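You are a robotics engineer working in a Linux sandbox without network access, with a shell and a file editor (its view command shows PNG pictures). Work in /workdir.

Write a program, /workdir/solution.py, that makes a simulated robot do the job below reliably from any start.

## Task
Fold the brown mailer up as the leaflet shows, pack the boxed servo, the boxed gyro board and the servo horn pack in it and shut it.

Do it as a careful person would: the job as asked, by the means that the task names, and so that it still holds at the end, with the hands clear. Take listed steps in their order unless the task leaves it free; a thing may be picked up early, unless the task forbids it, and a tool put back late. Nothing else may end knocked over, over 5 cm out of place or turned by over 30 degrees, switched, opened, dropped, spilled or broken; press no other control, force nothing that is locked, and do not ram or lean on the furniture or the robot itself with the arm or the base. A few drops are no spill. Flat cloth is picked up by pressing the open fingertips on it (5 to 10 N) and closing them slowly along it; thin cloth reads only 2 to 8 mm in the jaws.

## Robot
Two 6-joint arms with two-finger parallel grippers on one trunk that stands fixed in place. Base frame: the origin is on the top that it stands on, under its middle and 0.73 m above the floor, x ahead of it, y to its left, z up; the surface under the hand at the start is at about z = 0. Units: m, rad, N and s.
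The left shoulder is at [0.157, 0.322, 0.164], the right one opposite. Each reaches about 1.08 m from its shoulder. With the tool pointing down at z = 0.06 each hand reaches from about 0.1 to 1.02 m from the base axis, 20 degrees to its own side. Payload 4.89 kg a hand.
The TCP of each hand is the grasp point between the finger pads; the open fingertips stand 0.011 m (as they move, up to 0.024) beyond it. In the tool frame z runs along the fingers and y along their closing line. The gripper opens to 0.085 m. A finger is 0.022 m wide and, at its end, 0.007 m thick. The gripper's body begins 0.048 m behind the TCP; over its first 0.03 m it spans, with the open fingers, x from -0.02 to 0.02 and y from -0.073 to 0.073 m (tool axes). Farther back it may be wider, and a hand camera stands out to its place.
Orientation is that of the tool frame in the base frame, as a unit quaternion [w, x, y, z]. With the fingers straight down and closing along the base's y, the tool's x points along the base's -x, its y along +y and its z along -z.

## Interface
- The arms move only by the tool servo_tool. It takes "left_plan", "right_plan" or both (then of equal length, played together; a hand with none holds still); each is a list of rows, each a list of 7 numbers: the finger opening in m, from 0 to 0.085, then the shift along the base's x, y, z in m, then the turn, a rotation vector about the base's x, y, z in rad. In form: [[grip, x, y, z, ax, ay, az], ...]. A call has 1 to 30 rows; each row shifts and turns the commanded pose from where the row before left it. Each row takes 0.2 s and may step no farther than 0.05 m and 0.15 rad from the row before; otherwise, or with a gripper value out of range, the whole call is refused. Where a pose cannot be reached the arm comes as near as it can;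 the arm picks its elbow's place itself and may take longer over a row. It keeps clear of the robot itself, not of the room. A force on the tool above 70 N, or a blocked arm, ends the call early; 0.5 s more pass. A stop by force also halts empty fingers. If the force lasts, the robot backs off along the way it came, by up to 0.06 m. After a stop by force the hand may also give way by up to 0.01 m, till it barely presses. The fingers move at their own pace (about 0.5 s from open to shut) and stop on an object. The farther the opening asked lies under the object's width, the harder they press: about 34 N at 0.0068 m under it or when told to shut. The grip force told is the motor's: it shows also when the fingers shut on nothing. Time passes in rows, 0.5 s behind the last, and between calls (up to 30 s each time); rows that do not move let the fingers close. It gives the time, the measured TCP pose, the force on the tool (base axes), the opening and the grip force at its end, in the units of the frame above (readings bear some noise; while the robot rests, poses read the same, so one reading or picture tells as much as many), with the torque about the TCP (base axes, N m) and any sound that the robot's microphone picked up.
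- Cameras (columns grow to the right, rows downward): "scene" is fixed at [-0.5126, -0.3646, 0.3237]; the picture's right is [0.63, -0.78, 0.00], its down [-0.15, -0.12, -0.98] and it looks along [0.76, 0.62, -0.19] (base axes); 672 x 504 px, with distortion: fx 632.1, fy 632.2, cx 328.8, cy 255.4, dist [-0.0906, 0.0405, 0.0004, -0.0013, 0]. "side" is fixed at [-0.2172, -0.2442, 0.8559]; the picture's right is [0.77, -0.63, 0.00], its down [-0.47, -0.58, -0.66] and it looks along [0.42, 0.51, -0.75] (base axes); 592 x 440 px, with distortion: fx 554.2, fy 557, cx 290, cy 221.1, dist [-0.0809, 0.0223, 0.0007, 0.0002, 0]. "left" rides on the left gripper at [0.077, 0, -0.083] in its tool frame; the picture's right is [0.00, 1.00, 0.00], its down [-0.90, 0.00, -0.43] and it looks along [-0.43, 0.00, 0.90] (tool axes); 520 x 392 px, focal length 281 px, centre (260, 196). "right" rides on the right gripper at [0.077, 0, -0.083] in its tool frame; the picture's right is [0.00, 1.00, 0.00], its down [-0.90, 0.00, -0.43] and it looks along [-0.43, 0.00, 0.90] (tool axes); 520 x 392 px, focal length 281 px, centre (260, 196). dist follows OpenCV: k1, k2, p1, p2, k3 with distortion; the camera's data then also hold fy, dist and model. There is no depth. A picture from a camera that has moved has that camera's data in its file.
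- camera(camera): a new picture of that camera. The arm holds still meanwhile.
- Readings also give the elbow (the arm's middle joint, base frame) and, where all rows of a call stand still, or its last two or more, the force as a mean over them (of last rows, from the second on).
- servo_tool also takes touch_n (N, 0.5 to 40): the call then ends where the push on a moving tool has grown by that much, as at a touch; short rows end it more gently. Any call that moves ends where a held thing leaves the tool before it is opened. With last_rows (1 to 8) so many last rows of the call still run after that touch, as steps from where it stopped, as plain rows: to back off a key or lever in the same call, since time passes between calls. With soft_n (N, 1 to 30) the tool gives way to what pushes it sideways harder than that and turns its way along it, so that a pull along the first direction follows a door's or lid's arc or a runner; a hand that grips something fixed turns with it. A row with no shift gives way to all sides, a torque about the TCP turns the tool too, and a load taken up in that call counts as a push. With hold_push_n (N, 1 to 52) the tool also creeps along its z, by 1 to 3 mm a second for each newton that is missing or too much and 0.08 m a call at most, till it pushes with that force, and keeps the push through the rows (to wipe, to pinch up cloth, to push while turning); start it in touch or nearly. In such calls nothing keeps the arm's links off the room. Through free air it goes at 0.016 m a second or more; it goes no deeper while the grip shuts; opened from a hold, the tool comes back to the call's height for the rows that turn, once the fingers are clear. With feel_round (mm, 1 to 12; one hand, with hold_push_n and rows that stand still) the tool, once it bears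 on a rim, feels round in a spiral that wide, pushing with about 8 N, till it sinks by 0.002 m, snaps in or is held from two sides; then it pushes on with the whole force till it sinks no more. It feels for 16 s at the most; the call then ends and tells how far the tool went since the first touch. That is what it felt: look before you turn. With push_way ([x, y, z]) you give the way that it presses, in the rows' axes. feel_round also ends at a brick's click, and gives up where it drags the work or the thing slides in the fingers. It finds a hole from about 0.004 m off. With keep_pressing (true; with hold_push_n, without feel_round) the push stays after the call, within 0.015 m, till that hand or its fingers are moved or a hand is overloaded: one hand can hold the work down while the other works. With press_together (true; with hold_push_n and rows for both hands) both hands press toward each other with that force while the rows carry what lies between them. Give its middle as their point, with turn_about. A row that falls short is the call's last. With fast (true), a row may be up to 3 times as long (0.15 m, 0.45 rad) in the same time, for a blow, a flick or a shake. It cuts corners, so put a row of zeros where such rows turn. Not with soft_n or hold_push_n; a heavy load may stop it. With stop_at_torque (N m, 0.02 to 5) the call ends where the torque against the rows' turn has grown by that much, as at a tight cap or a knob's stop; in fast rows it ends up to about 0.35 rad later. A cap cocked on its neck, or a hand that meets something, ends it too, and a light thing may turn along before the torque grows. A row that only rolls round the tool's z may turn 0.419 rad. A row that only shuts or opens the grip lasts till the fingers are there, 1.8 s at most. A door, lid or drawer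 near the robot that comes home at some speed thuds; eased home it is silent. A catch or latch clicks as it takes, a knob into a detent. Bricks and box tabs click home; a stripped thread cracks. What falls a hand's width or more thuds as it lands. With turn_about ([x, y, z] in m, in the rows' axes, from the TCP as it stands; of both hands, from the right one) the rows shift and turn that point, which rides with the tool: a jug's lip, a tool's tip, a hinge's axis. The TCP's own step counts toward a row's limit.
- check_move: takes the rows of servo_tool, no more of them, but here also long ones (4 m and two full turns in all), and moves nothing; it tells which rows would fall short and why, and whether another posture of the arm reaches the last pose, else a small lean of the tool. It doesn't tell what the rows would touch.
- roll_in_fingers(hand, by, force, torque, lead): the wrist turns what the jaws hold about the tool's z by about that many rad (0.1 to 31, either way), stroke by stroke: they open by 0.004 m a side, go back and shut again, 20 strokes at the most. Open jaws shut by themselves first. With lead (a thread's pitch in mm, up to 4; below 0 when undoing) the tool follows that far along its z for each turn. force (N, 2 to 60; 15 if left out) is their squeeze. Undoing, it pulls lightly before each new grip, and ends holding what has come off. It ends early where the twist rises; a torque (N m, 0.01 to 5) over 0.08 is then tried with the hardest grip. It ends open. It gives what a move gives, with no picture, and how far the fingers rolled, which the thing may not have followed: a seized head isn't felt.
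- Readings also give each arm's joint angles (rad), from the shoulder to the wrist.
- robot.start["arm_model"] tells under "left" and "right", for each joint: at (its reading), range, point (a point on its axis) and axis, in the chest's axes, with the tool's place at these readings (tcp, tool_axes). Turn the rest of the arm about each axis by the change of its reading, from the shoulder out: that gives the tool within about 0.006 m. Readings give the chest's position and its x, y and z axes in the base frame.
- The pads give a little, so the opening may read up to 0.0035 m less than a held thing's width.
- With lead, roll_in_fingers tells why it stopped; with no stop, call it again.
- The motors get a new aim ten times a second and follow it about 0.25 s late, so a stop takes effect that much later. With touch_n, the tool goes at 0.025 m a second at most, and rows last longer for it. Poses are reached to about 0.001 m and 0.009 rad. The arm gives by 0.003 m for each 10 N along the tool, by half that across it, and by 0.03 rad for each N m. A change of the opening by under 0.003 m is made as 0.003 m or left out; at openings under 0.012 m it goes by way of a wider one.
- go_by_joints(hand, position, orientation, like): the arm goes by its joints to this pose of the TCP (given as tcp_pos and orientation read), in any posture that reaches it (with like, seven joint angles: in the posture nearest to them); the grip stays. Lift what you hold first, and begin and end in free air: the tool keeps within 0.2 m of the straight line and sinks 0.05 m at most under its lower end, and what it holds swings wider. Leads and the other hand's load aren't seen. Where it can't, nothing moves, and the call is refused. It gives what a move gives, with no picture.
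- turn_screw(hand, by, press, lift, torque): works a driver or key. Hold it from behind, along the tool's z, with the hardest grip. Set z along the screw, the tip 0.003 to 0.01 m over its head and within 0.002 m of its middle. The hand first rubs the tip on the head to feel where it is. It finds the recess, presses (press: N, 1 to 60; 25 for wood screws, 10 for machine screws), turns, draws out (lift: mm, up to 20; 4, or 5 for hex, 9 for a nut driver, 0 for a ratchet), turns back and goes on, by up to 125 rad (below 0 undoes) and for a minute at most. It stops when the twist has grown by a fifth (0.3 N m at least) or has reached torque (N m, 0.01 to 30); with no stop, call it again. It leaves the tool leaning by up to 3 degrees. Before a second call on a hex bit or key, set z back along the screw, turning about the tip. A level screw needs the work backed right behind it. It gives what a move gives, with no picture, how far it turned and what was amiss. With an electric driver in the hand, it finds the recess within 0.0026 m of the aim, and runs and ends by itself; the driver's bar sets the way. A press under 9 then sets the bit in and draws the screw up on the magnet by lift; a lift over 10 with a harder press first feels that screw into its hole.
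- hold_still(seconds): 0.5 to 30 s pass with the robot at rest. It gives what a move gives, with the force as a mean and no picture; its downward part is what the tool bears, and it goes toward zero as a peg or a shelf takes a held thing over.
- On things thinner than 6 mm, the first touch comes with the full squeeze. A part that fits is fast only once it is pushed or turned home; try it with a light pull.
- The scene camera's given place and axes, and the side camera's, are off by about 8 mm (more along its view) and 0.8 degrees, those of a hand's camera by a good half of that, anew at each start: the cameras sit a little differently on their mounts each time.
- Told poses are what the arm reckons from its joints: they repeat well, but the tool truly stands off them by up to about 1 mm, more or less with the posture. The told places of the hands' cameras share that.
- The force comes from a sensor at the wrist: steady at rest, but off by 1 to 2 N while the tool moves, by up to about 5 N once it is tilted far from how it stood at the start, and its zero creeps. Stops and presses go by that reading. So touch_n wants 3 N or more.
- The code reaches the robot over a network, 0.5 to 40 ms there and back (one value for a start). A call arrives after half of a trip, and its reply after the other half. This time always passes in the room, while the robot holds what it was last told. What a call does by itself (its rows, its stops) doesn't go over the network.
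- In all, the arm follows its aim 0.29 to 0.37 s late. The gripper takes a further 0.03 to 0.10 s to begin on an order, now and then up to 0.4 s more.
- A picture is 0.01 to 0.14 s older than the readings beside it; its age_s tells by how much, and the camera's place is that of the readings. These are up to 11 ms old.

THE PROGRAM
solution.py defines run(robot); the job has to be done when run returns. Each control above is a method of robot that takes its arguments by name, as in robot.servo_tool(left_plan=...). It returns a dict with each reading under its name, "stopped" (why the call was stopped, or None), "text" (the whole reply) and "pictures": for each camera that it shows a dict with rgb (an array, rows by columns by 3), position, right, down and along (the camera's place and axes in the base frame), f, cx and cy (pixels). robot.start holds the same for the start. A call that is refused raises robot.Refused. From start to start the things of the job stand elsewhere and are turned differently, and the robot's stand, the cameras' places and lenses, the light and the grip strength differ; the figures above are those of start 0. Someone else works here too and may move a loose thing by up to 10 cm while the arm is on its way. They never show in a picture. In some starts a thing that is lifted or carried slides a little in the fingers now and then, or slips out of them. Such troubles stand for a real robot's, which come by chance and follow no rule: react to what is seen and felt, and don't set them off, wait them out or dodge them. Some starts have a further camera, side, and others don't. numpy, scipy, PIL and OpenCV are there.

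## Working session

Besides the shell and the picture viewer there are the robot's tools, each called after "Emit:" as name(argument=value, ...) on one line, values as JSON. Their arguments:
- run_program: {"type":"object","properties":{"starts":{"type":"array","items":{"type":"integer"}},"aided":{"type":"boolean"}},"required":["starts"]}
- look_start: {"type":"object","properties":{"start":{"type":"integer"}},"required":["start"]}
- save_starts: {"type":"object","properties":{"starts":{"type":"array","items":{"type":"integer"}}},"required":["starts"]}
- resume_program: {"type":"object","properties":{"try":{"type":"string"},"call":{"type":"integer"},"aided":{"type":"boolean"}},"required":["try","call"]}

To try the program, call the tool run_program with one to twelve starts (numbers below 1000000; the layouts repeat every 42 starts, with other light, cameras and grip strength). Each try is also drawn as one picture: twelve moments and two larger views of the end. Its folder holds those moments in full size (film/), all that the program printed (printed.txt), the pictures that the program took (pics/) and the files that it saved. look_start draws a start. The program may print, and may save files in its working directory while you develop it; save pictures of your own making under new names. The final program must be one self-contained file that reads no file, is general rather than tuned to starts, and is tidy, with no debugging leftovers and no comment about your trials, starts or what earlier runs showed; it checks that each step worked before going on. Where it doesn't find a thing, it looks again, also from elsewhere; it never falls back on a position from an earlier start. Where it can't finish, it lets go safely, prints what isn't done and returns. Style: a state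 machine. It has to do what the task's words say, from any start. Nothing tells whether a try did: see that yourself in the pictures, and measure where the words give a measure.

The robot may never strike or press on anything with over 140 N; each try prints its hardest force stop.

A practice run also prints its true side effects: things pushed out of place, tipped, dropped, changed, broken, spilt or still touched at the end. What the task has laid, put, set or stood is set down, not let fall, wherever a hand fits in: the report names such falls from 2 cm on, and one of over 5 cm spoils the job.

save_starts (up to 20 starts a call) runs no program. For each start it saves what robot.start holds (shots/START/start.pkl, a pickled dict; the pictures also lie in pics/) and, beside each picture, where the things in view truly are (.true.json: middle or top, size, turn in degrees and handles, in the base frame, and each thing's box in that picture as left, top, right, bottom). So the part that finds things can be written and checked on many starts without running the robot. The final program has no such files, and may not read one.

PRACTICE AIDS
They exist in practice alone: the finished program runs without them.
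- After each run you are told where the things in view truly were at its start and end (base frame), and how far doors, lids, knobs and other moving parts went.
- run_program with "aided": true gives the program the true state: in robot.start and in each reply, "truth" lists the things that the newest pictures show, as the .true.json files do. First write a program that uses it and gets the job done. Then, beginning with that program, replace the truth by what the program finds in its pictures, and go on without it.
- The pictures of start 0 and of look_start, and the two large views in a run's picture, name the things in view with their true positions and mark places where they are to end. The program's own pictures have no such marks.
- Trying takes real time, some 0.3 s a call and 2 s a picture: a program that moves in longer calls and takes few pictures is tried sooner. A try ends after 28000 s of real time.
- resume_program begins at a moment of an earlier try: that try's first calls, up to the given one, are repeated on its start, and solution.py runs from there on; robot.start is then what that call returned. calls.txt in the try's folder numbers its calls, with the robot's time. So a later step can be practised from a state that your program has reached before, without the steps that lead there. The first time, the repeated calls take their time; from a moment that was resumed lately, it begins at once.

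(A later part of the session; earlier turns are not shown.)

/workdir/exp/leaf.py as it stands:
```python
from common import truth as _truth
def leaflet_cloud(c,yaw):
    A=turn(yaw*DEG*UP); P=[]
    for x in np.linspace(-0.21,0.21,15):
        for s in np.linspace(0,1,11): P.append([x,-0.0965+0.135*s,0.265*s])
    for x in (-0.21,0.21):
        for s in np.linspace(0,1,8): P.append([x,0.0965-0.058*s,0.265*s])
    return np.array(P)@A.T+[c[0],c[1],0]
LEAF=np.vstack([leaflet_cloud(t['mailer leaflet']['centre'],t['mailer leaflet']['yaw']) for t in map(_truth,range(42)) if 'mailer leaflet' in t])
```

```bash
cd /workdir; cat parts/p3_strokes.py parts/p4_fit.py
```

```text
# ---------------------------------------------------------------- strokes, in the mailer's own frame

WALKING_GAP = 0.05
FINGER_WIDTH, FINGER_THICK = 0.022, 0.007
PINCH_OPEN = 0.03


class Stroke:
    """A way for one hand: named parts, each a list of (pose, opening, folds reached there)."""

    def __init__(self, folds, touches, **notes):
        self.folds, self.touches, self.notes = folds, touches, notes
        self.parts = {}

    def add(self, part, pose, opening=0.0, folds=None):
        self.parts.setdefault(part, []).append((pose, opening, {**self.folds, **(folds or {})}))

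    def come(self, pose, opening, *offsets):
        """The approach: from the first offset (mm) through the others to the pose."""
        for offset in (*offsets, (0, 0, 0)):
            self.add("come", (pose[0] + np.multiply(offset, MM), pose[1]), opening)

    def leave(self, key, *offsets):
        pose, opening, folds = key
        for offset in offsets:
            self.add("leave", (pose[0] + np.multiply(offset, MM), pose[1]), opening, folds)

    def samples(self, spacing=0.03):
        """Keys that lie about this far apart, with the ends of all parts."""
        kept = []
        for keys in self.parts.values():
            for key in keys:
                far = not kept or np.linalg.norm(key[0][0] - kept[-1][0][0]) + 0.15 * np.linalg.norm(
                    turn_between(key[0][1], kept[-1][0][1])) > spacing
                if far or key is keys[-1]:
                    kept.append(key)
        return kept


def tool(camera_side, lean=0.0, toward=0.0, sx=1, sy=1):
    """Tool axes from degrees, mirrored in X or Y where sx or sy is negative."""
    return np.diag([sx, sy, 1]) @ tool_axes(camera_side * DEG, lean * DEG, toward * DEG) @ np.diag([1, sx * sy, 1])


def between(first, last, share):
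    return np.add(first, share * np.subtract(last, first))


def steps(first, last, step):
    return np.linspace(first, last, int(abs(last - first) / step) + 2)


def touch_pose(folds, panel, flat, axes, opening=0.0, off=0.0):
    """The pose in which the fingertips' nearest corner or edge lies on a panel's outer face."""
    frame, shift = panel_frames(folds)[panel]
    into = frame[:, 2]
    sizes = np.array([FINGER_WIDTH / 2, FINGER_THICK + opening / 2])
    corner = axes[:, :2] @ (sizes * np.clip(into @ axes[:, :2] / 0.15, -1, 1))
    return tip_pose((frame @ [*flat, -off] + shift) * MM - corner, axes, opening)


def edge_pose(contact, inward, upright, finger, engaged, pitch, roll=0.0, yaw=0.0):
    """The pose in which one finger's side bears on a card's edge, some mm above its tip."""
    along = np.cross(UP, inward)
    tilt = turn(UP * yaw * DEG) @ turn(inward * roll * DEG) @ turn(-along * pitch * DEG)
    offset = finger * (WALKING_GAP + FINGER_THICK) / 2 * along + FINGER_WIDTH / 2 * inward + engaged * MM * UP
    return tip_pose(contact - tilt @ offset, tilt @ upright, WALKING_GAP)


# The two fingers take turns to bear on the edge and lift it, while the free one reaches lower:
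# (finger, mm of it below the edge, height of the edge, pitch, roll, yaw), and the rows to get there.
WALK = [((1, 3, 3, 0, 0, -3), 0), ((1, 3, 11.5, 0, 8, -3), 4), ((1, 3, 11.5, 0, 8, 0), 2), ((-1, 11, 11.5, 0, 8, 0), 0),
        ((-1, 11, 11.5, 0, 8, 3), 2), ((-1, 11, 20, 0, -8, 3), 6), ((-1, 11, 20, 0, -8, 0), 2), ((1, 19, 20, 0, -8, 0), 0),
        ((1, 19, 20, 0, -8, -3), 2), ((1, 19, 21, 0, 0, -3), 3), ((1, 19, 21, 0, 0, 0), 2), ((1, 19, 30, 25, 0, 0), 6)]


def raising(folds, panel, touches, reach, top, camera, pitch, aside=0.0, radii=None):
    """Lifts a flat panel by the edge that lies reach mm from its crease and folds it to an angle."""
    _, crease, way, _ = PANELS[panel]
    outward = np.array([*way, 0.0])
    along = np.cross(UP, -outward)
    hinge = np.array([*crease, 0.0]) + aside * along
    bearing = np.arctan2(way[1], way[0])
    upright = tool_axes(bearing + camera * DEG)
    stroke = Stroke(folds, touches, inward=-outward)

    def on_edge(finger, engaged, high, *tilts):
        spot = hinge + np.sqrt(reach ** 2 - (high - CARD) ** 2) * outward + high * UP
        return edge_pose(spot * MM + finger * (WALKING_GAP + FINGER_THICK) / 2 * along, -outward, upright,
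                         finger, engaged, *tilts)

    first = on_edge(*WALK[0][0])
    stroke.add("felt", first, WALKING_GAP)
    stroke.parts = {"come": [], **stroke.parts}
    stroke.come((first[0] + (9 * outward + 8 * UP) * MM, first[1]), WALKING_GAP, 70 * UP)
    for (before, _), (after, rows) in zip(WALK, WALK[1:]):
        for row in range(rows):
            stroke.add("walk", on_edge(*between(before, after, (row + 1) / rows)), WALKING_GAP)
    for angle in steps(np.arcsin(27 / reach) / DEG, top, 5)[1:]:
        lean = np.interp(angle, [35, 65], [25, pitch])
        if angle + lean < 90:
            pose = on_edge(0, 19, CARD + (reach - 1.5) * np.sin(angle * DEG), lean)
        else:
            radius = np.interp(angle, *radii) if radii else reach - 17
            pose = touch_pose({**folds, panel: angle}, panel, (hinge + radius * outward)[:2],
                              turn(-along * lean * DEG) @ upright, WALKING_GAP)
        stroke.add("fold", pose, WALKING_GAP, {panel: angle})
    for key in stroke.parts["fold"][-2::-1]:
        if key[2][panel] > sprung_back(top) - 8:
            stroke.add("back", *key)
    last = stroke.parts["back"][-1]
    stroke.leave((last[0], last[1], {panel: sprung_back(top)}), 15 * outward, 20 * outward + 60 * UP)
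    return stroke


def sprung_back(angle):
    """The angle at which a crease rests after it was held at this one."""
    return 0.64 * angle - 7


def front_strokes(folds):
    touches = ("front", "left front ear", "right front ear")
    return [raising(folds, "front", touches, -FRONT_EDGE - WALL_Y, 160, camera, pitch)
            for pitch in (0, 25) for camera in (0, 180)]


def back_strokes(folds):
    radii = ([90, 125], [211, 108])
    return [raising(folds, "back", ("lid", "flap"), FLAP_EDGE - WALL_Y, 151, camera, pitch, radii=radii)
            for pitch in (25, 5) for camera in (0, 180)]


def lift_strokes(folds, side):
    touches = (side + " inner", side + " top", side + " outer")
    return [raising(folds, side + " outer", touches, SIDE_EDGE - SIDE_X, 80, camera, pitch)
            for pitch in (10,) for camera in (0, 180)]


def sweeping(folds, panel, flat, top, axes_at, come, leave):
    """Pushes an upright panel round its crease with the shut fingertips."""
    stroke = Stroke(folds, (panel,))
    start = folds.get(panel, 0.0)
    stroke.come(touch_pose(folds, panel, flat, axes_at(start / top), off=9), 0.0, *come)
    for angle in steps(start, top, 8):
        stroke.add("fold", touch_pose({**folds, panel: angle}, panel, flat, axes_at(angle / top)), 0.0, {panel: angle})
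    for key in stroke.parts["fold"][-2::-1]:
        if key[2][panel] > sprung_back(top) - 10:
            stroke.add("back", *key)
    last = stroke.parts["back"][-1]
    stroke.leave((last[0], 0.0, {panel: sprung_back(top)}), *leave)
    return stroke


def back_ear_strokes(folds, side):
    s = SIDES[side]
    wall = turn([(folds["back"] - 90) * DEG, 0, 0])
    styles = [((315, 45, 5), (250, 30, -60)), ((270, 55, -10), (270, 30, -60)), ((270, 55, -10), (245, 45, -35)),
              ((0, 45, 5), (-65, 30, -60)), ((90, 55, 5), (50, 45, -35))]
    return [sweeping(folds, side + " back ear", (s * 128, WALL_Y + 13), 162,
                     lambda share: wall @ tool(*between(first, last, share), s),
                     [(s * 60, 0, 25), (s * 30, 0, 0)], [(s * 20, -5, 5), (s * 50, -10, 50)])
            for first, last in styles]


def front_ear_strokes(folds, side):
    s = SIDES[side]
    styles = [((270, 15, -30), (270, 15, 20)), ((90, 25, -30), (75, 28, -20)), ((315, 15, -40), (300, 15, 10)),
              ((240, 15, -40), (240, 15, 10))]
    return [sweeping(folds, side + " front ear", (s * 126, -WALL_Y - 18), 160,
                     lambda share: tool(*between(first, last, share), s),
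                     [(s * 10, -5, 70), (0, -5, 0)], [(s * 10, 0, 5), (s * 20, 0, 70)])
            for first, last in styles]


def upright_strokes(folds, side):
    """Pushes the back wall forward, by the root of a wing, till its ears stand on the base."""
    s = SIDES[side]
    wing = side + " wing"
    strokes = []
    for camera, lean, toward in ((270, 25, 20), (315, 25, 20), (0, 25, 20), (90, 25, 20), (180, 35, 20), (45, 25, 20)):
        axes = tool(camera, lean, toward, s)
        stroke = Stroke(folds, (wing,))

        def pose_at(back, lid=0.0, off=0.0):
            return touch_pose({**folds, "back": back, "lid": lid}, wing, (s * 104, LID_Y + 68), axes, off=off)

        stroke.come(pose_at(72), 0.0, (s * 40, 0, 70))
        for back, lid in ((80, 0), (86, 0), (91, 0), (91, 6)):
            stroke.add("fold", pose_at(back, lid), 0.0, {"back": back, "lid": lid})
        for back in (91, 88, 85, 82):
            stroke.add("back", pose_at(back), 0.0, {"back": max(back, 87)})
        stroke.leave(stroke.parts["back"][-1], (s * 40, 0, 70))
        strokes.append(stroke)
    return strokes


def roll_strokes(folds, side):
    """One finger rolls the inner wall over the ears while the other backs the outer wall."""
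    s = SIDES[side]
    names = [f"{side} {name}" for name in ("outer", "top", "inner")]
    strokes = []
    for camera, lean in ((270, 8), (270, 22)):
        axes = tool(camera, lean, 270)
        stroke = Stroke(folds, (*names, side + " front ear", side + " back ear"))

        def spot_at(angles, radius):
            return on_panel({**folds, **dict(zip(names, angles))}, names[2], (s * (INNER_X + radius), -4, 0))

        def key_at(angles, radius, opening=WALKING_GAP, finger_edge=FINGER_THICK, deeper=0.0):
            spot = spot_at(angles, radius) - deeper * UP
            if sum(angles) < 90:
                spot[0] = spot_at(angles, SIDE_EDGE - INNER_X)[0]
            pose = tip_pose(spot * MM + [s * (opening / 2 + finger_edge), 0, 0], axes, opening)
            return pose, opening, {**folds, **dict(zip(names, angles))}

        start = [folds.get(name, 0.0) for name in names]
        first = key_at(start, 42)[0]
        stroke.come((first[0] + [s * 0.015, 0, -0.004], axes), WALKING_GAP, (s * 10, 0, 70))
        for share in steps(0, 1, 0.2)[1:]:
            stroke.add("fold", *key_at(between(start, (88, 8, 8), share), 42))
        for top, inner, radius in ((20, 10, 40), (32, 12, 36), (45, 12, 32), (58, 12, 30), (70, 12, 30), (80, 14, 32)):
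            stroke.add("fold", *key_at((90, top, inner), radius))
        for inner, radius in ((14, 36), (28, 39), (40, 44), (52, 48), (61, 50), (69, 50), (76, 49), (83, 48), (88, 48)):
            opening = (SIDE_X + 2 - s * spot_at((90, 90, inner), radius)[0]) * MM
            stroke.add("shut", *key_at((90, 90, inner), radius, opening, 0.0))
        last = stroke.parts["shut"][-1]
        stroke.leave((last[0], PINCH_OPEN, last[2]), -90 * axes[:, 2])
        strokes.append(stroke)
    return strokes


def wing_strokes(folds, side):
    """One finger folds a wing over while the other backs the lid."""
    s = SIDES[side]
    wing = side + " wing"
    strokes = []
    for camera, lean in ((0, 50), (0, 62), (180, 68)):
        axes = tool(camera, lean, 0, s)
        corner = FINGER_WIDTH / 2 * np.array([s * np.cos(lean * DEG), 0, -np.sin(lean * DEG)])
        stroke = Stroke(folds, (wing, "lid"))
        lid_back = on_panel(folds, "lid", (0, LID_Y + 60, 0))[1]

        def key_at(angle, off=0.0):
            depth = np.interp(angle, [90, 150], [43, 37])
            spot = on_panel({**folds, wing: angle}, wing, (s * (WING_X + depth), LID_Y + 62, -off))
            opening = WALKING_GAP if angle < 90 else min(WALKING_GAP, (lid_back - spot[1]) * MM)
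            behind = opening / 2 + FINGER_THICK * np.clip((95 - angle) / 10, 0, 1)
            return tip_pose(spot * MM + corner + [0, behind, 0], axes, opening), opening, {wing: angle}

        stroke.come(key_at(0, 12)[0], WALKING_GAP, (s * 45, 0, 45))
        for angle in steps(0, 152, 8):
            stroke.add("fold", *key_at(angle))
        for angle in (135, 120, 105, 90, 78):
            stroke.add("back", *key_at(angle))
        last = stroke.parts["back"][-1]
        stroke.leave((last[0], last[1], {wing: 90}), (s * 15, 0, 5), (s * 50, 0, 50))
        strokes.append(stroke)
    return strokes


def flap_strokes(folds):
    """Takes the upright flap loosely between the fingers and bends it forward."""
    strokes = []
    for camera, x in ((0, 0), (180, 0), (0, 25), (180, -25)):
        stroke = Stroke(folds, ("lid", "flap"))

        def key_at(flap, opening=0.004):
            bent = {"lid": 90 - folds["back"] - flap / 9, "flap": flap}
            axes = turn([(flap - flap / 9) * DEG, 0, 0]) @ tool(camera)
            return tip_pose(on_panel({**folds, **bent}, "flap", (x, FLAP_Y + 12, CARD / 2)) * MM, axes, opening), opening, bent

        stroke.come(key_at(0, PINCH_OPEN)[0], PINCH_OPEN, 75 * UP)
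        for flap in steps(0, 80, 6):
            stroke.add("fold", *key_at(flap))
        for flap in (65, 50, 40):
            stroke.add("back", *key_at(flap))
        last = key_at(40, PINCH_OPEN)
        stroke.leave(last, (0, 0, 0), -65 * last[0][1][:, 2])
        strokes.append(stroke)
    return strokes


# The lid's fold, the flap's fold and the forward lean of the hand that brings them there.
TUCK = [(0, 42, -10), (3, 55, -8), (8, 66, -4), (14, 76, 0), (22, 86, 5), (31, 95, 10), (40, 104, 16), (47, 111, 21),
        (53, 114, 25), (58, 114, 27), (63, 113, 28), (67, 111, 28)]


def lid_strokes(folds):
    """Bends the flap under while the lid comes down, puts it in behind the front wall and presses the lid home."""
    strokes = []
    for camera, x in ((0, 0), (180, 0), (0, 25), (180, -25)):
        stroke = Stroke(folds, ("lid", "flap"))

        def key_at(lid, flap, lean, off=0.0):
            bent = {"lid": lid + 90 - folds["back"], "flap": flap}
            radius = 45 - FINGER_THICK * np.clip((lid + flap - 90 - lean) / 9, -1, 1)
            axes = turn([lean * DEG, 0, 0]) @ tool(camera)
            return touch_pose({**folds, **bent}, "flap", (x, FLAP_Y + radius), axes, off=off), 0.0, bent

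        stroke.come(key_at(*TUCK[0], off=14)[0], 0.0, (0, 10, 40))
        for angles in TUCK:
            stroke.add("fold", *key_at(*angles))
        last = stroke.parts["fold"][-1]
        for offset in ((0, -6, 1), (0, -14, 6), (0, -20, 55)):
            stroke.add("back", (last[0][0] + np.multiply(offset, MM), last[0][1]), 0.0, last[2])
        for lid, off in ((67, 15), (67, 0), (73, 0), (79, 0), (84, 0), (88, 0)):
            bent = {"lid": lid, "flap": 180 - lid}
            stroke.add("shut", touch_pose({**folds, **bent}, "lid", (x, FLAP_Y - 18), tool(camera), off=off), 0.0, bent)
        stroke.leave(stroke.parts["shut"][-1], 70 * UP)
        strokes.append(stroke)
    return strokes


def pressing(folds, spot, touches, axes, opening=0.0):
    """Holds the mailer down with the fingertips."""
    stroke = Stroke(folds, touches, kind="press")
    pose = tip_pose(np.multiply(spot, MM), axes, opening)
    stroke.come((pose[0] + 0.012 * UP, axes), opening, -80 * axes[:, 2])
    stroke.add("hold", (pose[0] + 0.002 * UP, axes), opening)
    return stroke


def pinching(folds, x, lean, camera):
    """Holds the mailer by its front wall."""
    stroke = Stroke(folds, ("front",), kind="pinch")
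    axes = tool(camera, lean, 0)
    pose = tip_pose(np.array([x, -WALL_Y, 36]) * MM, axes, CARD * MM)
    stroke.come(pose, PINCH_OPEN, -70 * axes[:, 2])
    stroke.add("hold", pose, CARD * MM)
    return stroke


def base_holds(folds):
    return [pressing(folds, (x, 35, CARD), ("base",), tool(toward + camera, lean, toward))
            for lean in (20, 35) for x in (0, 45, -45) for toward in (90, 45, 135) for camera in (0, 90, 270, 180)]


def side_holds(folds):
    return [pressing(folds, (s * 148, -22, CARD), (side + " outer",), tool(toward + camera, lean, toward, s))
            for lean in (30, 42) for side, s in SIDES.items() for toward in (20, -20, 50) for camera in (0, 90, 270)]


def front_holds(folds, side):
    """Holds that leave this side free."""
    s = SIDES[side]
    return [pinching(folds, -s * x, -s * lean, camera)
            for x, lean in ((50, 15), (45, 28), (55, 0)) for camera in (90 + 90 * s, 90 - 90 * s)]


def top_holds(folds, side):
    """Holds on the top of a finished side wall."""
    s = SIDES[side]
    touches = (side + " top", side + " inner", side + " outer")
    return [pressing(folds, (s * 99, y, 65), touches, tool(0, 20, 0, s), 0.045) for y in (-10, 10)]


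# ---------------------------------------------------------------- fitting strokes to the arms

def postures(hand, stroke, mailer):
    """The arm along a stroke as (joints, opening, folds), or None where it can't follow."""
    found = []
    for pose, opening, folds in stroke.samples():
        joints = solve_joints(hand, mailer.place(pose))
        if joints is None or (found and np.abs(joints - found[-1][0]).max() > 0.9):
            return None
        found.append((joints, opening, folds))
    return found


def upstanding(cloud):
    return cloud[cloud[:, 2] > 0.008]


def stroke_room(hand, stroke, mailer, things, least):
    """The smallest room of the arm along a stroke, and its bodies; the room is -1 if under least."""
    chain = postures(hand, stroke, mailer)
    if chain is None:
        return -1.0, None
    room, bodies = np.inf, []
    for joints, opening, folds in chain:
        body = Body(hand, joints, opening)
        card = cKDTree(upstanding(mailer.cloud(**folds)).tolist() or [[9, 9, 9]])
        room = min(room, *body.gaps().values(), clearance(things, body.whole) - 0.012, clearance(card, body.links) - 0.012)
        if room < least:
            return -1.0, None
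        bodies.append((body, folds))
    return room, bodies


def hold_room(hand, hold, mailer, things, worker, least):
    """The smallest room of a holding arm while the other one goes through its bodies."""
    chain = postures(hand, hold, mailer)
    if chain is None:
        return -1.0
    room = np.inf
    for joints, opening, _ in chain:
        body = Body(hand, joints, opening)
        room = min(room, *body.gaps().values(), clearance(things, body.whole) - 0.012)
    for neighbour, folds in worker:
        if room < least:
            return -1.0
        card = cKDTree(upstanding(mailer.cloud(hold.touches, **folds)).tolist() or [[9, 9, 9]])
        room = min(room, *body.gaps_to(neighbour).values(), clearance(card, body.links) - 0.012,
                   clearance(card, body.hand) + 0.004)
    return room
```

```bash
cd /workdir; cat exp/dev.py; cat exp/g2.py; cat mk.sh
```

```text
# ---- development helpers
np.set_printoptions(suppress=True, legacy='1.25')
def truth_of(res):
    t = res['truth']; t = t['things'] if isinstance(t, dict) else t
    return {x['name'].replace('brown mailer ', ''): x for x in t}
def short(n): return n.replace('front wall','front').replace('back wall','back').replace('tuck flap','flap').replace('outer wall','outer').replace('inner wall','inner').replace('wall top','top').replace('lid wing','wing')
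def abbr(n): return ''.join(w[0] for w in n.split()).upper() if ' ' in n else n
def notes(r): return [l[:170] for l in r['text'].split('\n') if l and not l.startswith(('t:', 'left_', 'right_', 'chest', 'left joints', 'right joints','stops so far'))]
class Dev:
    def __init__(s, robot, folds={}):
        s.robot = robot; s.arms = Arms(robot); s.m = Mailer((0, 0), 0, folds); s.items = {}; s.holder = None
        for h in HANDS: s.arms.grip[h] = 0.0 if s.arms.opening(h) < 0.012 else round(s.arms.opening(h), 3)
    def see(s, tag='', cams=('side',), update=True, only=None, save=None):
        t = {}
        for c in cams:
            r = s.robot.camera(camera=c); t.update(truth_of(r))
            if save: cv2.imwrite(f'{save}_{c}.png', r['pictures'][c]['rgb'][:, :, ::-1])
        f = {short(k): v['now'] for k, v in t.items() if 'now' in v and short(k) in PANELS}
        pose = None
        for k in ('front wall', 'back wall'):
            if k in t and 'brown mailer' not in t:
                a = np.array(t[k]['axis']); yaw = np.arctan2(a[1], a[0]) + (np.pi if k == 'front wall' else 0)
                pose = (np.array(t[k]['pivot']) + turn(yaw * UP)[:, 1] * (0.0565 if k == 'front wall' else -0.0565), yaw)
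        if 'brown mailer' in t: pose = (t['brown mailer']['centre'], t['brown mailer']['yaw'] * DEG)
        for k, v in t.items():
            if k.startswith(('boxed', 'servo')): s.items[k] = v
        if update:
            if pose: s.m = Mailer(*pose, {**s.m.folds, **f})
            else: s.m.folds.update(f)
        print('SEE', tag, None if pose is None else (np.round(pose[0], 3).tolist(), round(pose[1] / DEG, 1)), t.get('brown mailer', {}).get('tilt'),
              ' '.join(f'{abbr(k)}={v}' for k, v in sorted(f.items()) if abs(v) > 1.9 and (only is None or any(o in k for o in only))))
        return t
    def rep(s, h, tag=''):
        a = s.arms
        print(' ', tag, h[0], 'tip', np.round(s.m.local(a.tip(h)), 1), 'F', np.round(a.force(h) @ s.m.axes, 1), 'Fo', np.round(a.force(other(h)) @ s.m.axes, 1), 'w', a.reading[h + '_opening'], a.reading[h + '_finger_force'], 't', a.reading['t'], notes(a.reading) or '')
    def things(s):
        P = [np.array([[9, 9, 9.]])]
        for v in s.items.values():
            g = np.array([[x, y, z] for x in (-.5, 0, .5) for y in (-.5, 0, .5) for z in (-.5, .5)]) * v['size']
            P.append(g @ turn(v['yaw'] * DEG * UP).T + v['centre'])
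        return np.vstack(P)
    def cloud(s): return np.vstack([s.m.cloud(), s.things()])
    def choose(s, strokes, holds, hands=HANDS, least=0.0):
        T = cKDTree(s.things()); top = (-1,)
        for hand in hands:
            for i, st in enumerate(strokes):
                r, b = stroke_room(hand, st, s.m, T, max(least, top[0]))
                if not b: continue
                for j, h in enumerate(holds or [None]):
                    rr = min(r, 0.02, hold_room(other(hand), h, s.m, T, b, max(least, top[0])) if h else 1)
                    if rr > top[0] + 0.001 and rr >= least: top = (rr, hand, st, h, i, j)
                    if top[0] >= min(r, 0.02) - 0.001: break
        if top[0] < 0: raise Trouble('no fit')
        print('fit', round(top[0] * 1000), top[1], top[4:]); return top[1:4]
    def part(s, h, st, name, step=0.02, shift=0, sl=slice(None), **kw):
        keys = st.parts[name][sl]; poses = [s.m.place(p) for p, _, _ in keys]
        poses = [(p + shift, R) for p, R in poses]; ops = [o for _, o, _ in keys]
        for _ in range(8):
            ok = s.arms.follow(h, poses, step, ops, **kw)
            if ok or 'left the tool' not in s.arms.reading['stopped']: break
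            k = int(np.argmin([s.arms.miss(h, p) + abs(s.arms.opening(h) - o) for p, o in zip(poses, ops)])); k = min(k + 1, len(poses) - 1)
            poses, ops = poses[k:], ops[k:]
        if not ok: s.rep(h, 'STOP in ' + name)
        return ok
    def come(s, h, st):
        pose, w, _ = st.parts['come'][0]; a = s.arms
        a.set_grip(h, w, 3); a.travel(h, s.m.place(pose), s.cloud(), 0.02); s.part(h, st, 'come', 0.02)
    def aside(s, h, st=None):
        side = 1 if h == 'left' else -1
        s.arms.travel(h, (np.array([0.42, side * 0.45, 0.36]), tool_axes(np.pi)), s.cloud(), 0.02)
    def hold(s, h, st, force=30):
        a = s.arms; s.aside(other(h)); s.come(h, st); s.holder = (h, st)
        if st.notes['kind'] == 'pinch': a.set_grip(h, 0.0, 3)
        else:
            a.shift(h, -0.02 * UP, 0.004, touch_n=5)
            a.stand(h, 6, hold_push_n=force, keep_pressing=True, push_way=[0, 0, -1])
        s.rep(h, 'hold')
    def release(s):
        h, st = s.holder; s.arms.set_grip(h, st.parts['come'][0][1], 3); s.part(h, st, 'come', 0.03, sl=slice(None, None, -1)); s.holder = None
    def raising(s, h, st, force, wait=6, marks=(), only=None):
        a = s.arms; n = s.m.axes @ st.notes['inward']
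        s.come(h, st); a.shift(h, -0.02 * UP, 0.002, touch_n=4)
        a.stand(h, 16, hold_push_n=force, push_way=list(map(float, n))); s.rep(h, 'pushed')
        felt = a.pose(h)[0] - s.m.place(st.parts['felt'][0][0])[0]; print('  felt', np.round(felt @ s.m.axes * 1000, 1))
        s.part(h, st, 'walk', 0.02, felt); s.rep(h, 'walked'); s.see('walked', (h,), False, only)
        s.folding(h, st, marks, only, wait)
    def folding(s, h, st, marks=(), only=None, wait=6, step=0.008):
        for i, j in zip((0, *marks), (*marks, None)):
            s.part(h, st, 'fold', step, sl=slice(i, j)); s.rep(h, f'fold {j}'); s.see('', (h, 'side'), False, only)
        if 'back' in st.parts:
            s.arms.wait(wait); s.part(h, st, 'back', 0.02); s.part(h, st, 'leave', 0.025); s.see('left', (h, 'side'))
    def carry(s, centre, yaw):
        a = s.arms; T = cKDTree(np.array([[9, 9, 9.]])); top = (-9,)
        for way in (wrap(yaw * DEG - s.m.yaw), wrap(yaw * DEG - s.m.yaw) - 2 * np.pi * np.sign(wrap(yaw * DEG - s.m.yaw))):
            path = [Mailer(between(s.m.centre[:2], centre, u), s.m.yaw + u * way, s.m.folds) for u in np.linspace(0, 1, 16)]
            for h in HANDS:
                for cam in (0, 180):
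                    st = pinching(s.m.folds, 0, 0, cam); qs = [solve_joints(h, k.place(st.parts['hold'][0][0])) for k in path]
                    if any(q is None for q in qs) or np.abs(np.diff(qs, axis=0)).max() > 1: continue
                    r = min(min(Body(h, q, 0.003).gaps().values()) for q in qs) - abs(way) * 0.01
                    if r > top[0]: top = (r, h, st, path)
        r, h, st, path = top; print('carry', h, round(r, 3))
        s.hold(h, st); a.follow(h, [k.place(st.parts['hold'][0][0]) for k in path], 0.012); s.m = path[-1]; s.release(); s.see('carried', (h, 'side'))
def run(robot):
    f0 = {s + ' ' + n: 90 for s in SIDES for n in ('back ear', 'front ear', 'outer', 'top', 'inner', 'wing')}; f0.update(front=90, back=90)
    d = Dev(robot, f0); d.m = Mailer((0.3, 0), -90 * DEG, f0); d.see(cams=('left', 'right', 'side', 'scene')); a = d.arms
    O = ('lid', 'flap', 'back'); f = d.m.folds
    h, st, hold = d.choose(flap_strokes(f), top_holds(f, 'right'))
    def look(tag, save=None): d.rep(h, tag); d.see('', (h, 'side', 'scene'), False, O, save=save)
    d.hold(other(h), hold, 28); d.come(h, st); a.set_grip(h, 0.004, 3); d.folding(h, st, (7,), O, 3)
    f = d.m.folds; h, st, hold = d.choose(lid_strokes(f), [hold], [h]); d.come(h, st)
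    marks = (2, 4, 6, 8, 10, 11)
    for i, j in zip((0, *marks), (*marks, None)):
        d.part(h, st, 'fold', 0.006, sl=slice(i, j)); look(f'{TUCK[(j or 0) - 1]}', f's{i}')
    d.part(h, st, 'back', 0.006); look('back', 'back')
    d.part(h, st, 'shut', 0.005); look('shut')
    for k in range(3):
        a.shift(h, -0.003 * UP, 0.002); look('more')
        if a.force(h)[2] > 6: break
    a.shift(h, 0.06 * UP); look('up', 'up'); a.wait(10); look('later'); d.release(); d.see('end', ('left', 'right', 'side', 'scene'), save='end')
#!/bin/bash
cd /workdir; cat parts/p1_geometry.py parts/p2_arms.py parts/p3_strokes.py parts/p4_fit.py exp/dev.py "$@" > solution.py; python3 -m py_compile solution.py
```

```bash
cd /workdir; sed -i "s/if top\[0\] < 0: raise Trouble('no fit')/if len(top) < 2: raise Trouble('no fit')/" exp/dev.py; sed -i "s/h, st, hold = d.choose(lid_strokes(f), \[hold\], \[h\])/h, st, hold = d.choose(lid_strokes(f), [hold], [h], -0.008)/; s/d.choose(flap_strokes(f), top_holds(f, 'right'))/d.choose(flap_strokes(f), top_holds(f, 'right'), HANDS, -0.005)/" exp/g2.py; cat exp/c2.py; ./mk.sh exp/g2.py
```

```text
from chk import *
f={'front':90,'back':90,'lid':0}
for s in ('left','right'):
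    for n in ('back ear','front ear','outer','top','inner','wing'): f[s+' '+n]=90
show('flap',flap_strokes(f)[:1]); show('lid',lid_strokes(f)[:1])
T=cKDTree(np.array([[9,9,9.]]))
def fit(strokes,holds,m):
    out={}
    for hand in HANDS:
        for i,st in enumerate(strokes):
            r,b=stroke_room(hand,st,m,T,-0.0)
            if not b: continue
            rr=[hold_room(other(hand),h,m,T,b,0.0) for h in holds]
            if max(rr)>0: out[hand[0]+str(i)]=(round(r*1000),round(max(rr)*1000),int(np.argmax(rr)))
    return out
for c,y in (((0.28,0.09),280),((0.3,0),270),((0.28,-0.09),260)):
    m=Mailer(c,y*DEG,f); print(c,y)
    for s in SIDES: print(' flap',s,fit(flap_strokes(f),top_holds(f,s),m)); print(' lid',s,fit(lid_strokes(f),top_holds(f,s),m))
```

Emit:
resume_program(try="runs/039_start23", call=426, aided=true)

```text
start 23: the program ran to its end; ended at 869 s after 92 calls; force stops 0; side effects: none; picture: runs/043_start23/film.png
truly, at the start (base frame, m): brown mailer middle [0.271, -0.088, 0.002], turned 123.0 degrees; boxed servo middle [0.241, -0.355, 0.01], turned -131.0 degrees; brown mailer inside top [0.267, -0.09, 0.003], turned 123.0 degrees; boxed gyro board middle [0.056, 0.094, 0.009], turned 40.0 degrees; servo horn pack middle [0.261, 0.208, 0.009], turned -30.0 degrees; brown mailer front wall middle [0.344, -0.04, 0.002], turned to 0.0 degrees (shut 90.0, open 0.0); brown mailer left front ear middle [0.406, -0.137, 0.002], turned to -0.0 degrees (shut 90.0, open 0.0); brown mailer right front ear middle [0.28, 0.055, 0.002], turned to -0.0 degrees (shut 90.0, open 0.0); brown mailer left inner wall middle [0.377, -0.251, 0.002], turned to 0.0 degrees (shut 90.0, open 0.0); brown mailer left wall top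 middle [0.358, -0.222, 0.002], turned to 0.0 degrees (shut 90.0, open 0.0)
truly, at the end (base frame, m): boxed servo middle [0.294, -0.377, 0.01], turned -149.0 degrees; boxed gyro board middle [0.056, 0.094, 0.009], turned 40.0 degrees; servo horn pack middle [0.256, 0.22, 0.009], turned -28.0 degrees; brown mailer lid middle [0.302, 0.001, 0.062], turned to 91.5 degrees (shut 90.0, open 0.0); brown mailer tuck flap middle [0.248, 0.001, 0.032], turned to 88.1 degrees (shut 90.0, open 0.0); brown mailer front wall middle [0.245, 0.001, 0.033], turned to 89.3 degrees (shut 90.0, open 0.0); brown mailer right wall top middle [0.301, -0.089, 0.065], turned to 88.9 degrees (shut 90.0, open 0.0); brown mailer left wall top middle [0.302, 0.091, 0.064], turned to 92.1 degrees (shut 90.0, open 0.0); brown mailer right lid wing middle [0.302, -0.081, 0.039], turned to 89.1 degrees (shut 90.0, open 0.0); brown mailer left lid wing middle [0.303, 0.083, 0.039], turned to 89.0 degrees (shut 90.0, open 0.0); brown mailer back wall middle [0.358, 0.001, 0.033], turned to 90.7 degrees (shut 90.0, open 0.0); brown mailer right inner wall middle [0.301, -0.085, 0.034], turned to 90.5 degrees (shut 90.0, open 0.0); brown mailer left inner wall middle [0.302, 0.087, 0.033], turned to 87.2 degrees (shut 90.0, open 0.0); brown mailer right outer wall middle [0.301, -0.093, 0.033], turned to 89.6 degrees (shut 90.0, open 0.0); brown mailer left outer wall middle [0.302, 0.094, 0.033], turned to 89.6 degrees (shut 90.0, open 0.0)
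truly, parts that move: brown mailer front wall turns from 90 (shut) to 0 (open) degrees: 0 at the start, 0 to 90 on the way, 89.3 at the end; brown mailer left front ear turns from 90 (shut) to 0 (open) degrees: -0 at the start, -0 to 89.5 on the way, 89.5 at the end; brown mailer right front ear turns from 90 (shut) to 0 (open) degrees: -0 at the start, -0 to 90 on the way, 90 at the end; brown mailer left inner wall turns from 90 (shut) to 0 (open) degrees: 0 at the start, 0 to 87.2 on the way, 87.2 at the end; brown mailer left wall top turns from 90 (shut) to 0 (open) degrees: 0 at the start, 0 to 92.5 on the way, 92.1 at the end; brown mailer right lid wing turns from 90 (shut) to 0 (open) degrees: 87.8 at the start, 87.8 to 89.1 on the way, 89.1 at the end; brown mailer left lid wing turns from 90 (shut) to 0 (open) degrees: 88.3 at the start, 88.3 to 89 on the way, 89 at the end; brown mailer right wall top turns from 90 (shut) to 0 (open) degrees: 88.8 at the start, 88.8 to 88.9 on the way, 88.9 at the end
E=90.0 RI=90.5 RO=90.4 RT=88.8 RW=87.8
fit 10 left (1, 0)
  (3, 55, -8) l tip [  0.2  21.5 198.1] F [-0.2  0.6  1.1] Fo [ 2.7 -2.1 26.5] w 0.0 34.8 t 829.0 
SEE  ([0.301, 0.0, 0.002], -90.0) 0 back=90.2 flap=45.0 lid=5.7
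  (14, 76, 0) l tip [  0.4 -13.5 172.9] F [-0.6  1.4  1.6] Fo [ 2.6 -2.  26.4] w 0.0 35.0 t 831.7 
SEE  ([0.301, 0.0, 0.002], -90.0) 0 back=91.2 flap=62.6 lid=18.9
  (31, 95, 10) l tip [  0.1 -43.8 133. ] F [-1.9 -2.1  4.1] Fo [ 2.6 -2.1 26.3] w 0.0 34.1 t 834.6 
SEE  ([0.301, 0.0, 0.002], -90.0) 0 back=91.2 flap=79.6 lid=39.4
  (47, 111, 21) l tip [  0.1 -49.   96.6] F [-2.  -5.   3.8] Fo [ 2.4 -1.9 26. ] w 0.0 34.0 t 836.9 
SEE  ([0.301, 0.0, 0.002], -90.0) 0 back=88.7 flap=100.2 lid=58.3
  (58, 114, 27) l tip [  0.4 -51.   75. ] F [-0.5 -4.1  2.1] Fo [ 2.7 -0.7 26. ] w 0.0 34.6 t 838.7 
SEE  ([0.302, 0.001, 0.002], -90.0) 0 back=88.0 flap=104.9 lid=66.1
  (63, 113, 28) l tip [  0.2 -52.5  66. ] F [-0.6 -3.3  1.4] Fo [ 2.8 -1.  25.9] w 0.0 34.6 t 840.0 
SEE  ([0.302, 0.001, 0.002], -90.0) 0 back=88.6 flap=105.0 lid=70.2
  (67, 111, 28) l tip [ -0.1 -53.4  64.3] F [-4.4 -1.3 14. ] Fo [ 2.6 -0.8 25.9] w 0.0 34.8 t 841.3 
SEE  ([0.302, 0.001, 0.002], -90.0) 0 back=88.7 flap=103.9 lid=70.9
  back l tip [  0.2 -72.6 113.4] F [-0.6  0.4 -1.2] Fo [ 2.8 -1.  26. ] w 0.0 34.6 t 844.8 
SEE  ([0.302, 0.001, 0.002], -90.0) 0 back=89.1 flap=100.8 lid=67.2
  shut l tip [  0.  -31.6  70.6] F [-0.5  1.3  2. ] Fo [ 2.6 -1.  25.9] w 0.0 34.9 t 850.8 
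SEE  ([0.302, 0.001, 0.002], -90.6) None back=90.7 flap=93.1 lid=86.2
  more l tip [  0.1 -32.   68.2] F [-0.4 -0.3  1.6] Fo [ 2.7 -1.1 25.9] w 0.0 34.7 t 852.1 
SEE  ([0.302, 0.001, 0.002], -90.6) None back=90.7 flap=91.7 lid=87.7
  more l tip [  0.4 -31.2  64.9] F [0.2 0.1 1.6] Fo [ 2.9 -1.  26.1] w 0.0 33.3 t 853.3 
SEE  ([0.302, 0.001, 0.002], -90.6) None back=90.7 flap=89.8 lid=89.8
  more l tip [  0.3 -31.   62.1] F [-0.6  0.2  2.5] Fo [ 2.7 -0.9 25.8] w 0.0 34.4 t 854.5 
SEE  ([0.302, 0.001, 0.002], -90.6) None back=90.8 flap=88.1 lid=91.5
  up l tip [  0.1 -31.3 121.4] F [-0.2  0.1 -0.8] Fo [ 2.9 -1.  25.8] w 0.0 34.8 t 856.1 
SEE  ([0.302, 0.001, 0.002], -90.6) None back=90.8 flap=88.1 lid=91.5
  later l tip [  0.1 -31.3 121.2] F [ 0.1  0.1 -0.5] Fo [ 2.4 -0.8 25.9] w 0.0 35.0 t 866.8 
SEE  ([0.302, 0.001, 0.002], -90.6) None back=90.7 flap=88.1 lid=91.5
SEE end ([0.302, 0.002, 0.002], -90.6) None back=90.7 flap=88.1 front=89.3 LI=87.2 LO=89.6 LT=92.1 LW=89.0 lid=91.5 RI=90.5 RO=89.6 RT=88.9 RW=89.1
```

View /workdir/runs/043_start23/film.png

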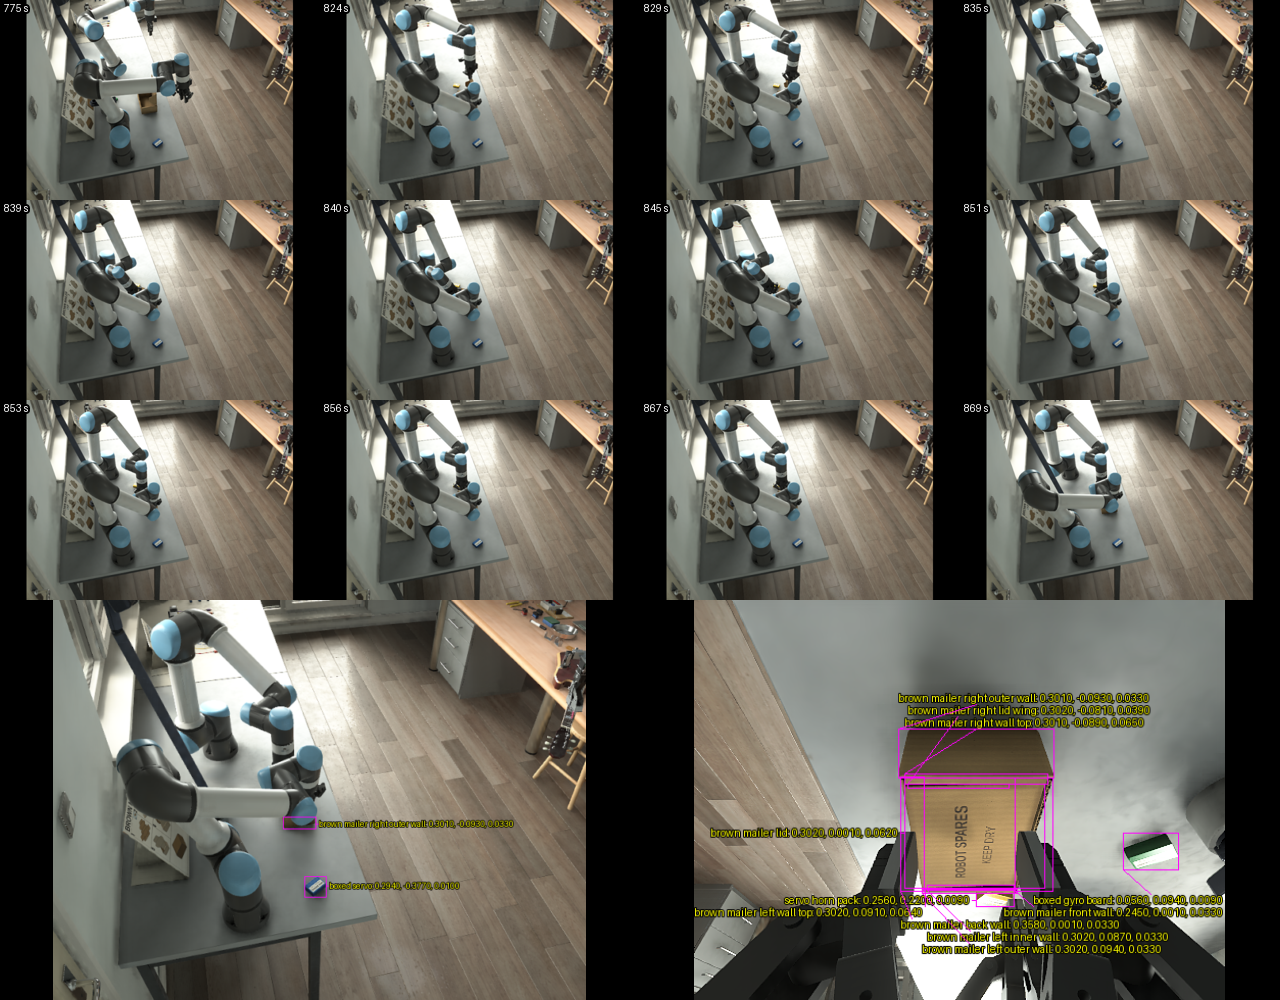

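```bash
cd /workdir; head -30 runs/043_start23/printed.txt; ls runs/043_start23 runs/043_start23/pics | head -40; cat common.py; cat exp/chk.py; cat exp/st.py
```

```text
SEE  ([0.299, 0.0, 0.002], -90.0) 0 LW=88.3 RW=87.8
fit 5 left (0, 1)
  hold r tip [98.3 11.3 62.2] F [ 2.1 -2.6 29.3] Fo [ 0.5  0.1 -0.8] w 0.0468 7.1 t 791.2 
  fold 7 l tip [ -0.4  57.5 184.5] F [-1.3 -1.3 -0.8] Fo [ 2.7 -2.7 27.5] w 0.0029 37.3 t 805.8 
SEE  ([0.3, 0.0, 0.002], -90.0) 0 back=88.4 flap=31.4 LBE=89.5
  fold None l tip [ -0.2  61.5 177.8] F [-1.7 -2.   1.3] Fo [ 2.1 -1.9 26.9] w 0.0029 37.3 t 808.2 
SEE  ([0.301, 0.0, 0.002], -91.0) 0 back=87.7 flap=76.2 LBE=89.5 lid=-3.5
SEE left ([0.3, 0.0, 0.002], -90.0) 0 back=89.0 flap=38.0 front=89.9 LI=86.9 LT=92.4 LW=88.3 RFE=90.0 RI=90.5 RO=90.4 RT=88.8 RW=87.8
fit 10 left (1, 0)
  (3, 55, -8) l tip [  0.2  21.5 198.1] F [-0.2  0.6  1.1] Fo [ 2.7 -2.1 26.5] w 0.0 34.8 t 829.0 
SEE  ([0.301, 0.0, 0.002], -90.0) 0 back=90.2 flap=45.0 lid=5.7
  (14, 76, 0) l tip [  0.4 -13.5 172.9] F [-0.6  1.4  1.6] Fo [ 2.6 -2.  26.4] w 0.0 35.0 t 831.7 
SEE  ([0.301, 0.0, 0.002], -90.0) 0 back=91.2 flap=62.6 lid=18.9
  (31, 95, 10) l tip [  0.1 -43.8 133. ] F [-1.9 -2.1  4.1] Fo [ 2.6 -2.1 26.3] w 0.0 34.1 t 834.6 
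SEE  ([0.301, 0.0, 0.002], -90.0) 0 back=91.2 flap=79.6 lid=39.4
  (47, 111, 21) l tip [  0.1 -49.   96.6] F [-2.  -5.   3.8] Fo [ 2.4 -1.9 26. ] w 0.0 34.0 t 836.9 
SEE  ([0.301, 0.0, 0.002], -90.0) 0 back=88.7 flap=100.2 lid=58.3
  (58, 114, 27) l tip [  0.4 -51.   75. ] F [-0.5 -4.1  2.1] Fo [ 2.7 -0.7 26. ] w 0.0 34.6 t 838.7 
SEE  ([0.302, 0.001, 0.002], -90.0) 0 back=88.0 flap=104.9 lid=66.1
  (63, 113, 28) l tip [  0.2 -52.5  66. ] F [-0.6 -3.3  1.4] Fo [ 2.8 -1.  25.9] w 0.0 34.6 t 840.0 
SEE  ([0.302, 0.001, 0.002], -90.0) 0 back=88.6 flap=105.0 lid=70.2
  (67, 111, 28) l tip [ -0.1 -53.4  64.3] F [-4.4 -1.3 14. ] Fo [ 2.6 -0.8 25.9] w 0.0 34.8 t 841.3 
SEE  ([0.302, 0.001, 0.002], -90.0) 0 back=88.7 flap=103.9 lid=70.9
  back l tip [  0.2 -72.6 113.4] F [-0.6  0.4 -1.2] Fo [ 2.8 -1.  26. ] w 0.0 34.6 t 844.8 
SEE  ([0.302, 0.001, 0.002], -90.0) 0 back=89.1 flap=100.8 lid=67.2
  shut l tip [  0.  -31.6  70.6] F [-0.5  1.3  2. ] Fo [ 2.6 -1.  25.9] w 0.0 34.9 t 850.8 
SEE  ([0.302, 0.001, 0.002], -90.6) None back=90.7 flap=93.1 lid=86.2
  more l tip [  0.1 -32.   68.2] F [-0.4 -0.3  1.6] Fo [ 2.7 -1.1 25.9] w 0.0 34.7 t 852.1 
SEE  ([0.302, 0.001, 0.002], -90.6) None back=90.7 flap=91.7 lid=87.7
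  more l tip [  0.4 -31.2  64.9] F [0.2 0.1 1.6] Fo [ 2.9 -1.  26.1] w 0.0 33.3 t 853.3 
runs/043_start23:
back_left.png
back_scene.png
back_side.png
calls.txt
end_left.png
end_right.png
end_scene.png
end_side.png
film
film.png
pics
printed.txt
s0_left.png
s0_scene.png
s0_side.png
s10_left.png
s10_scene.png
s10_side.png
s11_left.png
s11_scene.png
s11_side.png
s2_left.png
s2_scene.png
s2_side.png
s4_left.png
s4_scene.png
s4_side.png
s6_left.png
s6_scene.png
s6_side.png
s8_left.png
s8_scene.png
s8_side.png
solution.py
up_left.png
up_scene.png
up_side.png

runs/043_start23/pics:
import json,pickle,glob,numpy as np
def truth(i):
    th={}
    for f in glob.glob(f'/workdir/shots/{i}/pics/*.true.json'):
        for t in json.load(open(f))['things']: th[t['name']]=t
    return th
def start(i): return pickle.load(open(f'/workdir/shots/{i}/start.pkl','rb'))
import cv2
def loadpic(path):
    p=json.load(open(path[:-4]+'.json')); p['rgb']=cv2.imread(path)[:,:,::-1].copy(); return p
def project(p,P):
    P=np.asarray(P,float); d=P-np.array(p['position'])
    z=d@np.array(p['along']); x=d@np.array(p['right'])/z; y=d@np.array(p['down'])/z
    if 'dist' in p:
        k1,k2,p1,p2,k3=p['dist']; r2=x*x+y*y; k=1+k1*r2+k2*r2*r2+k3*r2**3
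        x,y=x*k+2*p1*x*y+p2*(r2+2*x*x), y*k+p1*(r2+2*y*y)+2*p2*x*y
    return np.stack([p['cx']+p['f']*x,p['cy']+p.get('fy',p['f'])*y],-1),z
def ortho(p,c,yaw,xr,yr,res,z=0.003):
    xs=np.arange(xr[0],xr[1],res); ys=np.arange(yr[1],yr[0],-res); X,Y=np.meshgrid(xs,ys)
    P=np.stack([c[0]+np.cos(yaw)*X-np.sin(yaw)*Y,c[1]+np.sin(yaw)*X+np.cos(yaw)*Y,X*0+z],-1)
    uv,d=project(p,P); uv[d<0.01]=-9
    return cv2.remap(p['rgb'],uv[...,0].astype(np.float32),uv[...,1].astype(np.float32),cv2.INTER_CUBIC)
HALF=[(0,-108.5),(7,-111.5),(10,-118.5),(90,-118.5),(90,-116.5),(117,-115),(140,-102),(140,-62),(137,-59),(137,-57.5),(156,-57.5),(156,-53.5),(222,-51),(222,51),(156,53.5),(156,57.5),(137,57.5),(137,59),(140,62),(140,102),(116,115),(90,117),(90,119.5),(84,120.5),(100,126),(113,136),(125,150),(135,166),(135,203),(82,222),(82,229),(77,229),(77,265),(75,274),(68,282),(57,285),(0,285)]
OUT=np.array(HALF+[(-x,y) for x,y in HALF[::-1]])/1000
def rot2(a): return np.array([[np.cos(a),-np.sin(a)],[np.sin(a),np.cos(a)]])
# hand-against-mailer clearance of every stroke variant
from solution import *
DD={n:fill_outline(p[3],4.0) for n,p in PANELS.items()}
def dense(folds,names):
    fr=panel_frames(folds)
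    return np.vstack([(np.column_stack([DD[n],np.full(len(DD[n]),1.5)])@fr[n][0].T+fr[n][1])*MM for n in names])
def check(st):
    w=(9,);w2=(9,)
    for part,keys in st.parts.items():
        for i,(pose,op,f) in enumerate(keys):
            B=place_hand(pose,op); s=(pose[0]+pose[1][:,2]*tip_length(op)-B[:,:3])@pose[1][:,2]
            for n in PANELS:
                c=dense(f,[n])
                if c[:,2].max()<0.006: continue
                g=cKDTree(c).query(B[:,:3])[0]-B[:,3]-0.0015
                if n in st.touches: w2=min(w2,(round(g[s>0.03].min()*1000,1),n,part,i))
                else: w=min(w,(round(g.min()*1000,1),n,part,i))
    return w,w2
def show(name,sts):
    for i,st in enumerate(sts): print(name,i,len(st.samples()),*check(st))
if __name__=='__main__':
    show('front',front_strokes({}))
    f={'front':88}; show('back',back_strokes(f))
    f['back']=85; show('back ear',back_ear_strokes(f,'right')); f['right back ear']=95
    show('front ear',front_ear_strokes(f,'right')); f['right front ear']=95
    show('lift',lift_strokes(f,'right')); f.update({'right outer':42,'right top':2,'right inner':2})
    show('roll',roll_strokes(f,'right'))
import sys,time,pickle; from solution import *
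exec(open('/workdir/exp/leaf.py').read())
BLEAF=np.array([(x,y,z) for x in(-0.1,) for y in np.arange(-0.5,0.35,0.03) for z in (0,0.03,0.06)]+[(-0.1-z*0.5,y,z) for y in np.arange(-0.5,0.35,0.03) for z in np.arange(0,0.27,0.03)])
WORLDS={'A':(cKDTree(LEAF),0.66),'B':(cKDTree(BLEAF),0.365),'AB':(cKDTree(np.vstack([LEAF,BLEAF])),0.365),'23':(cKDTree(BLEAF),0.45)}
def best(hand,strokes,m,T,least):
    out=[]
    for i,st in enumerate(strokes):
        r,b=stroke_room(hand,st,m,T,least)
        if b: out.append((r,i,b))
    return sorted(out,key=lambda v:-min(v[0],0.02))
def try_group(hand,ops,holds,m,T,least):
    """all ops by this hand under one hold"""
    opts=[]
    for strokes in ops:
        o=best(hand,strokes,m,T,least)
        if not o: return None
        opts.append(o)
    top=None
    for j,h in enumerate(holds):
        tot=9; pick=[]
        for o in opts:
            rr=max((min(r,hold_room(other(hand),h,m,T,b,least)),i) for r,i,b in o[:3])
            tot=min(tot,rr[0]); pick.append(rr[1])
            if tot<least: break
        if tot>=least and (top is None or tot>top[0]): top=(tot,j,pick)
        if top and top[0]>0.02: break
    return top
def lies_ok(m,world,spots):
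    T,xmax=WORLDS[world]; c=m.cloud()
    if T.query(c)[0].min()<0.02: return False
    up=upstanding(c)
    if len(up) and gap(np.column_stack([up,np.zeros(len(up))]),POLE)<0.02: return False
    for h in HANDS:
        if len(up) and np.linalg.norm(up[:,:2]-foot_of(h)[:2],axis=1).min()<0.1: return False
    p=m.world([[*s,0] for s in spots]+[[x,y,0] for x in(-93,93) for y in(-57,57)])
    return p[:,0].max()<xmax and p[:,0].min()>-0.04
def search(world,folds,ops,holds,spots,xs,ys,yaws,least=0.004):
    res=[]
    for x in xs:
        for y in ys:
            for yaw in yaws:
                m=Mailer((x,y),yaw*DEG,folds)
                if not lies_ok(m,world,spots): continue
                for hand in HANDS:
                    t=try_group(hand,ops,holds,m,WORLDS[world][0],least)
                    if t: res.append((round(t[0]*1000),round(x,2),round(y,2),yaw,hand,t[1],t[2]))
    return sorted(res)[::-1]
def side_ops(side):
    f={'front':90,'back':85}; a=back_ear_strokes(f,side); f={**f,side+' back ear':95}; b=front_ear_strokes(f,side)
    f={**f,side+' front ear':95}; c=lift_strokes(f,side); f={**f,side+' outer':42}; return [a,b,c,roll_strokes(f,side)]
if __name__=='__main__':
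    world,what=sys.argv[1:3]; t=time.time()
    xs=np.arange(0.12,0.43 if world=='A' else 0.33,0.04); ys=np.arange(-0.4,0.33,0.05) ; yaws=range(0,360,20)
    if what=='back': r=search(world,{'front':88},[back_strokes({'front':88})],side_holds({'front':88}),[(-40,310),(40,310),(148,0),(-148,0)],xs,ys,yaws)
    else:
        s=SIDES[what]; r=search(world,{'front':90,'back':85},side_ops(what),front_holds({'front':90,'back':85},what),[(s*245,-40),(s*245,40)],xs,ys,yaws)
    print(world,what,len(r),time.time()-t)
    for v in r[:25]: print(v)
    pickle.dump(r,open(f'/tmp/st_{world}_{what}.pkl','wb'))
```

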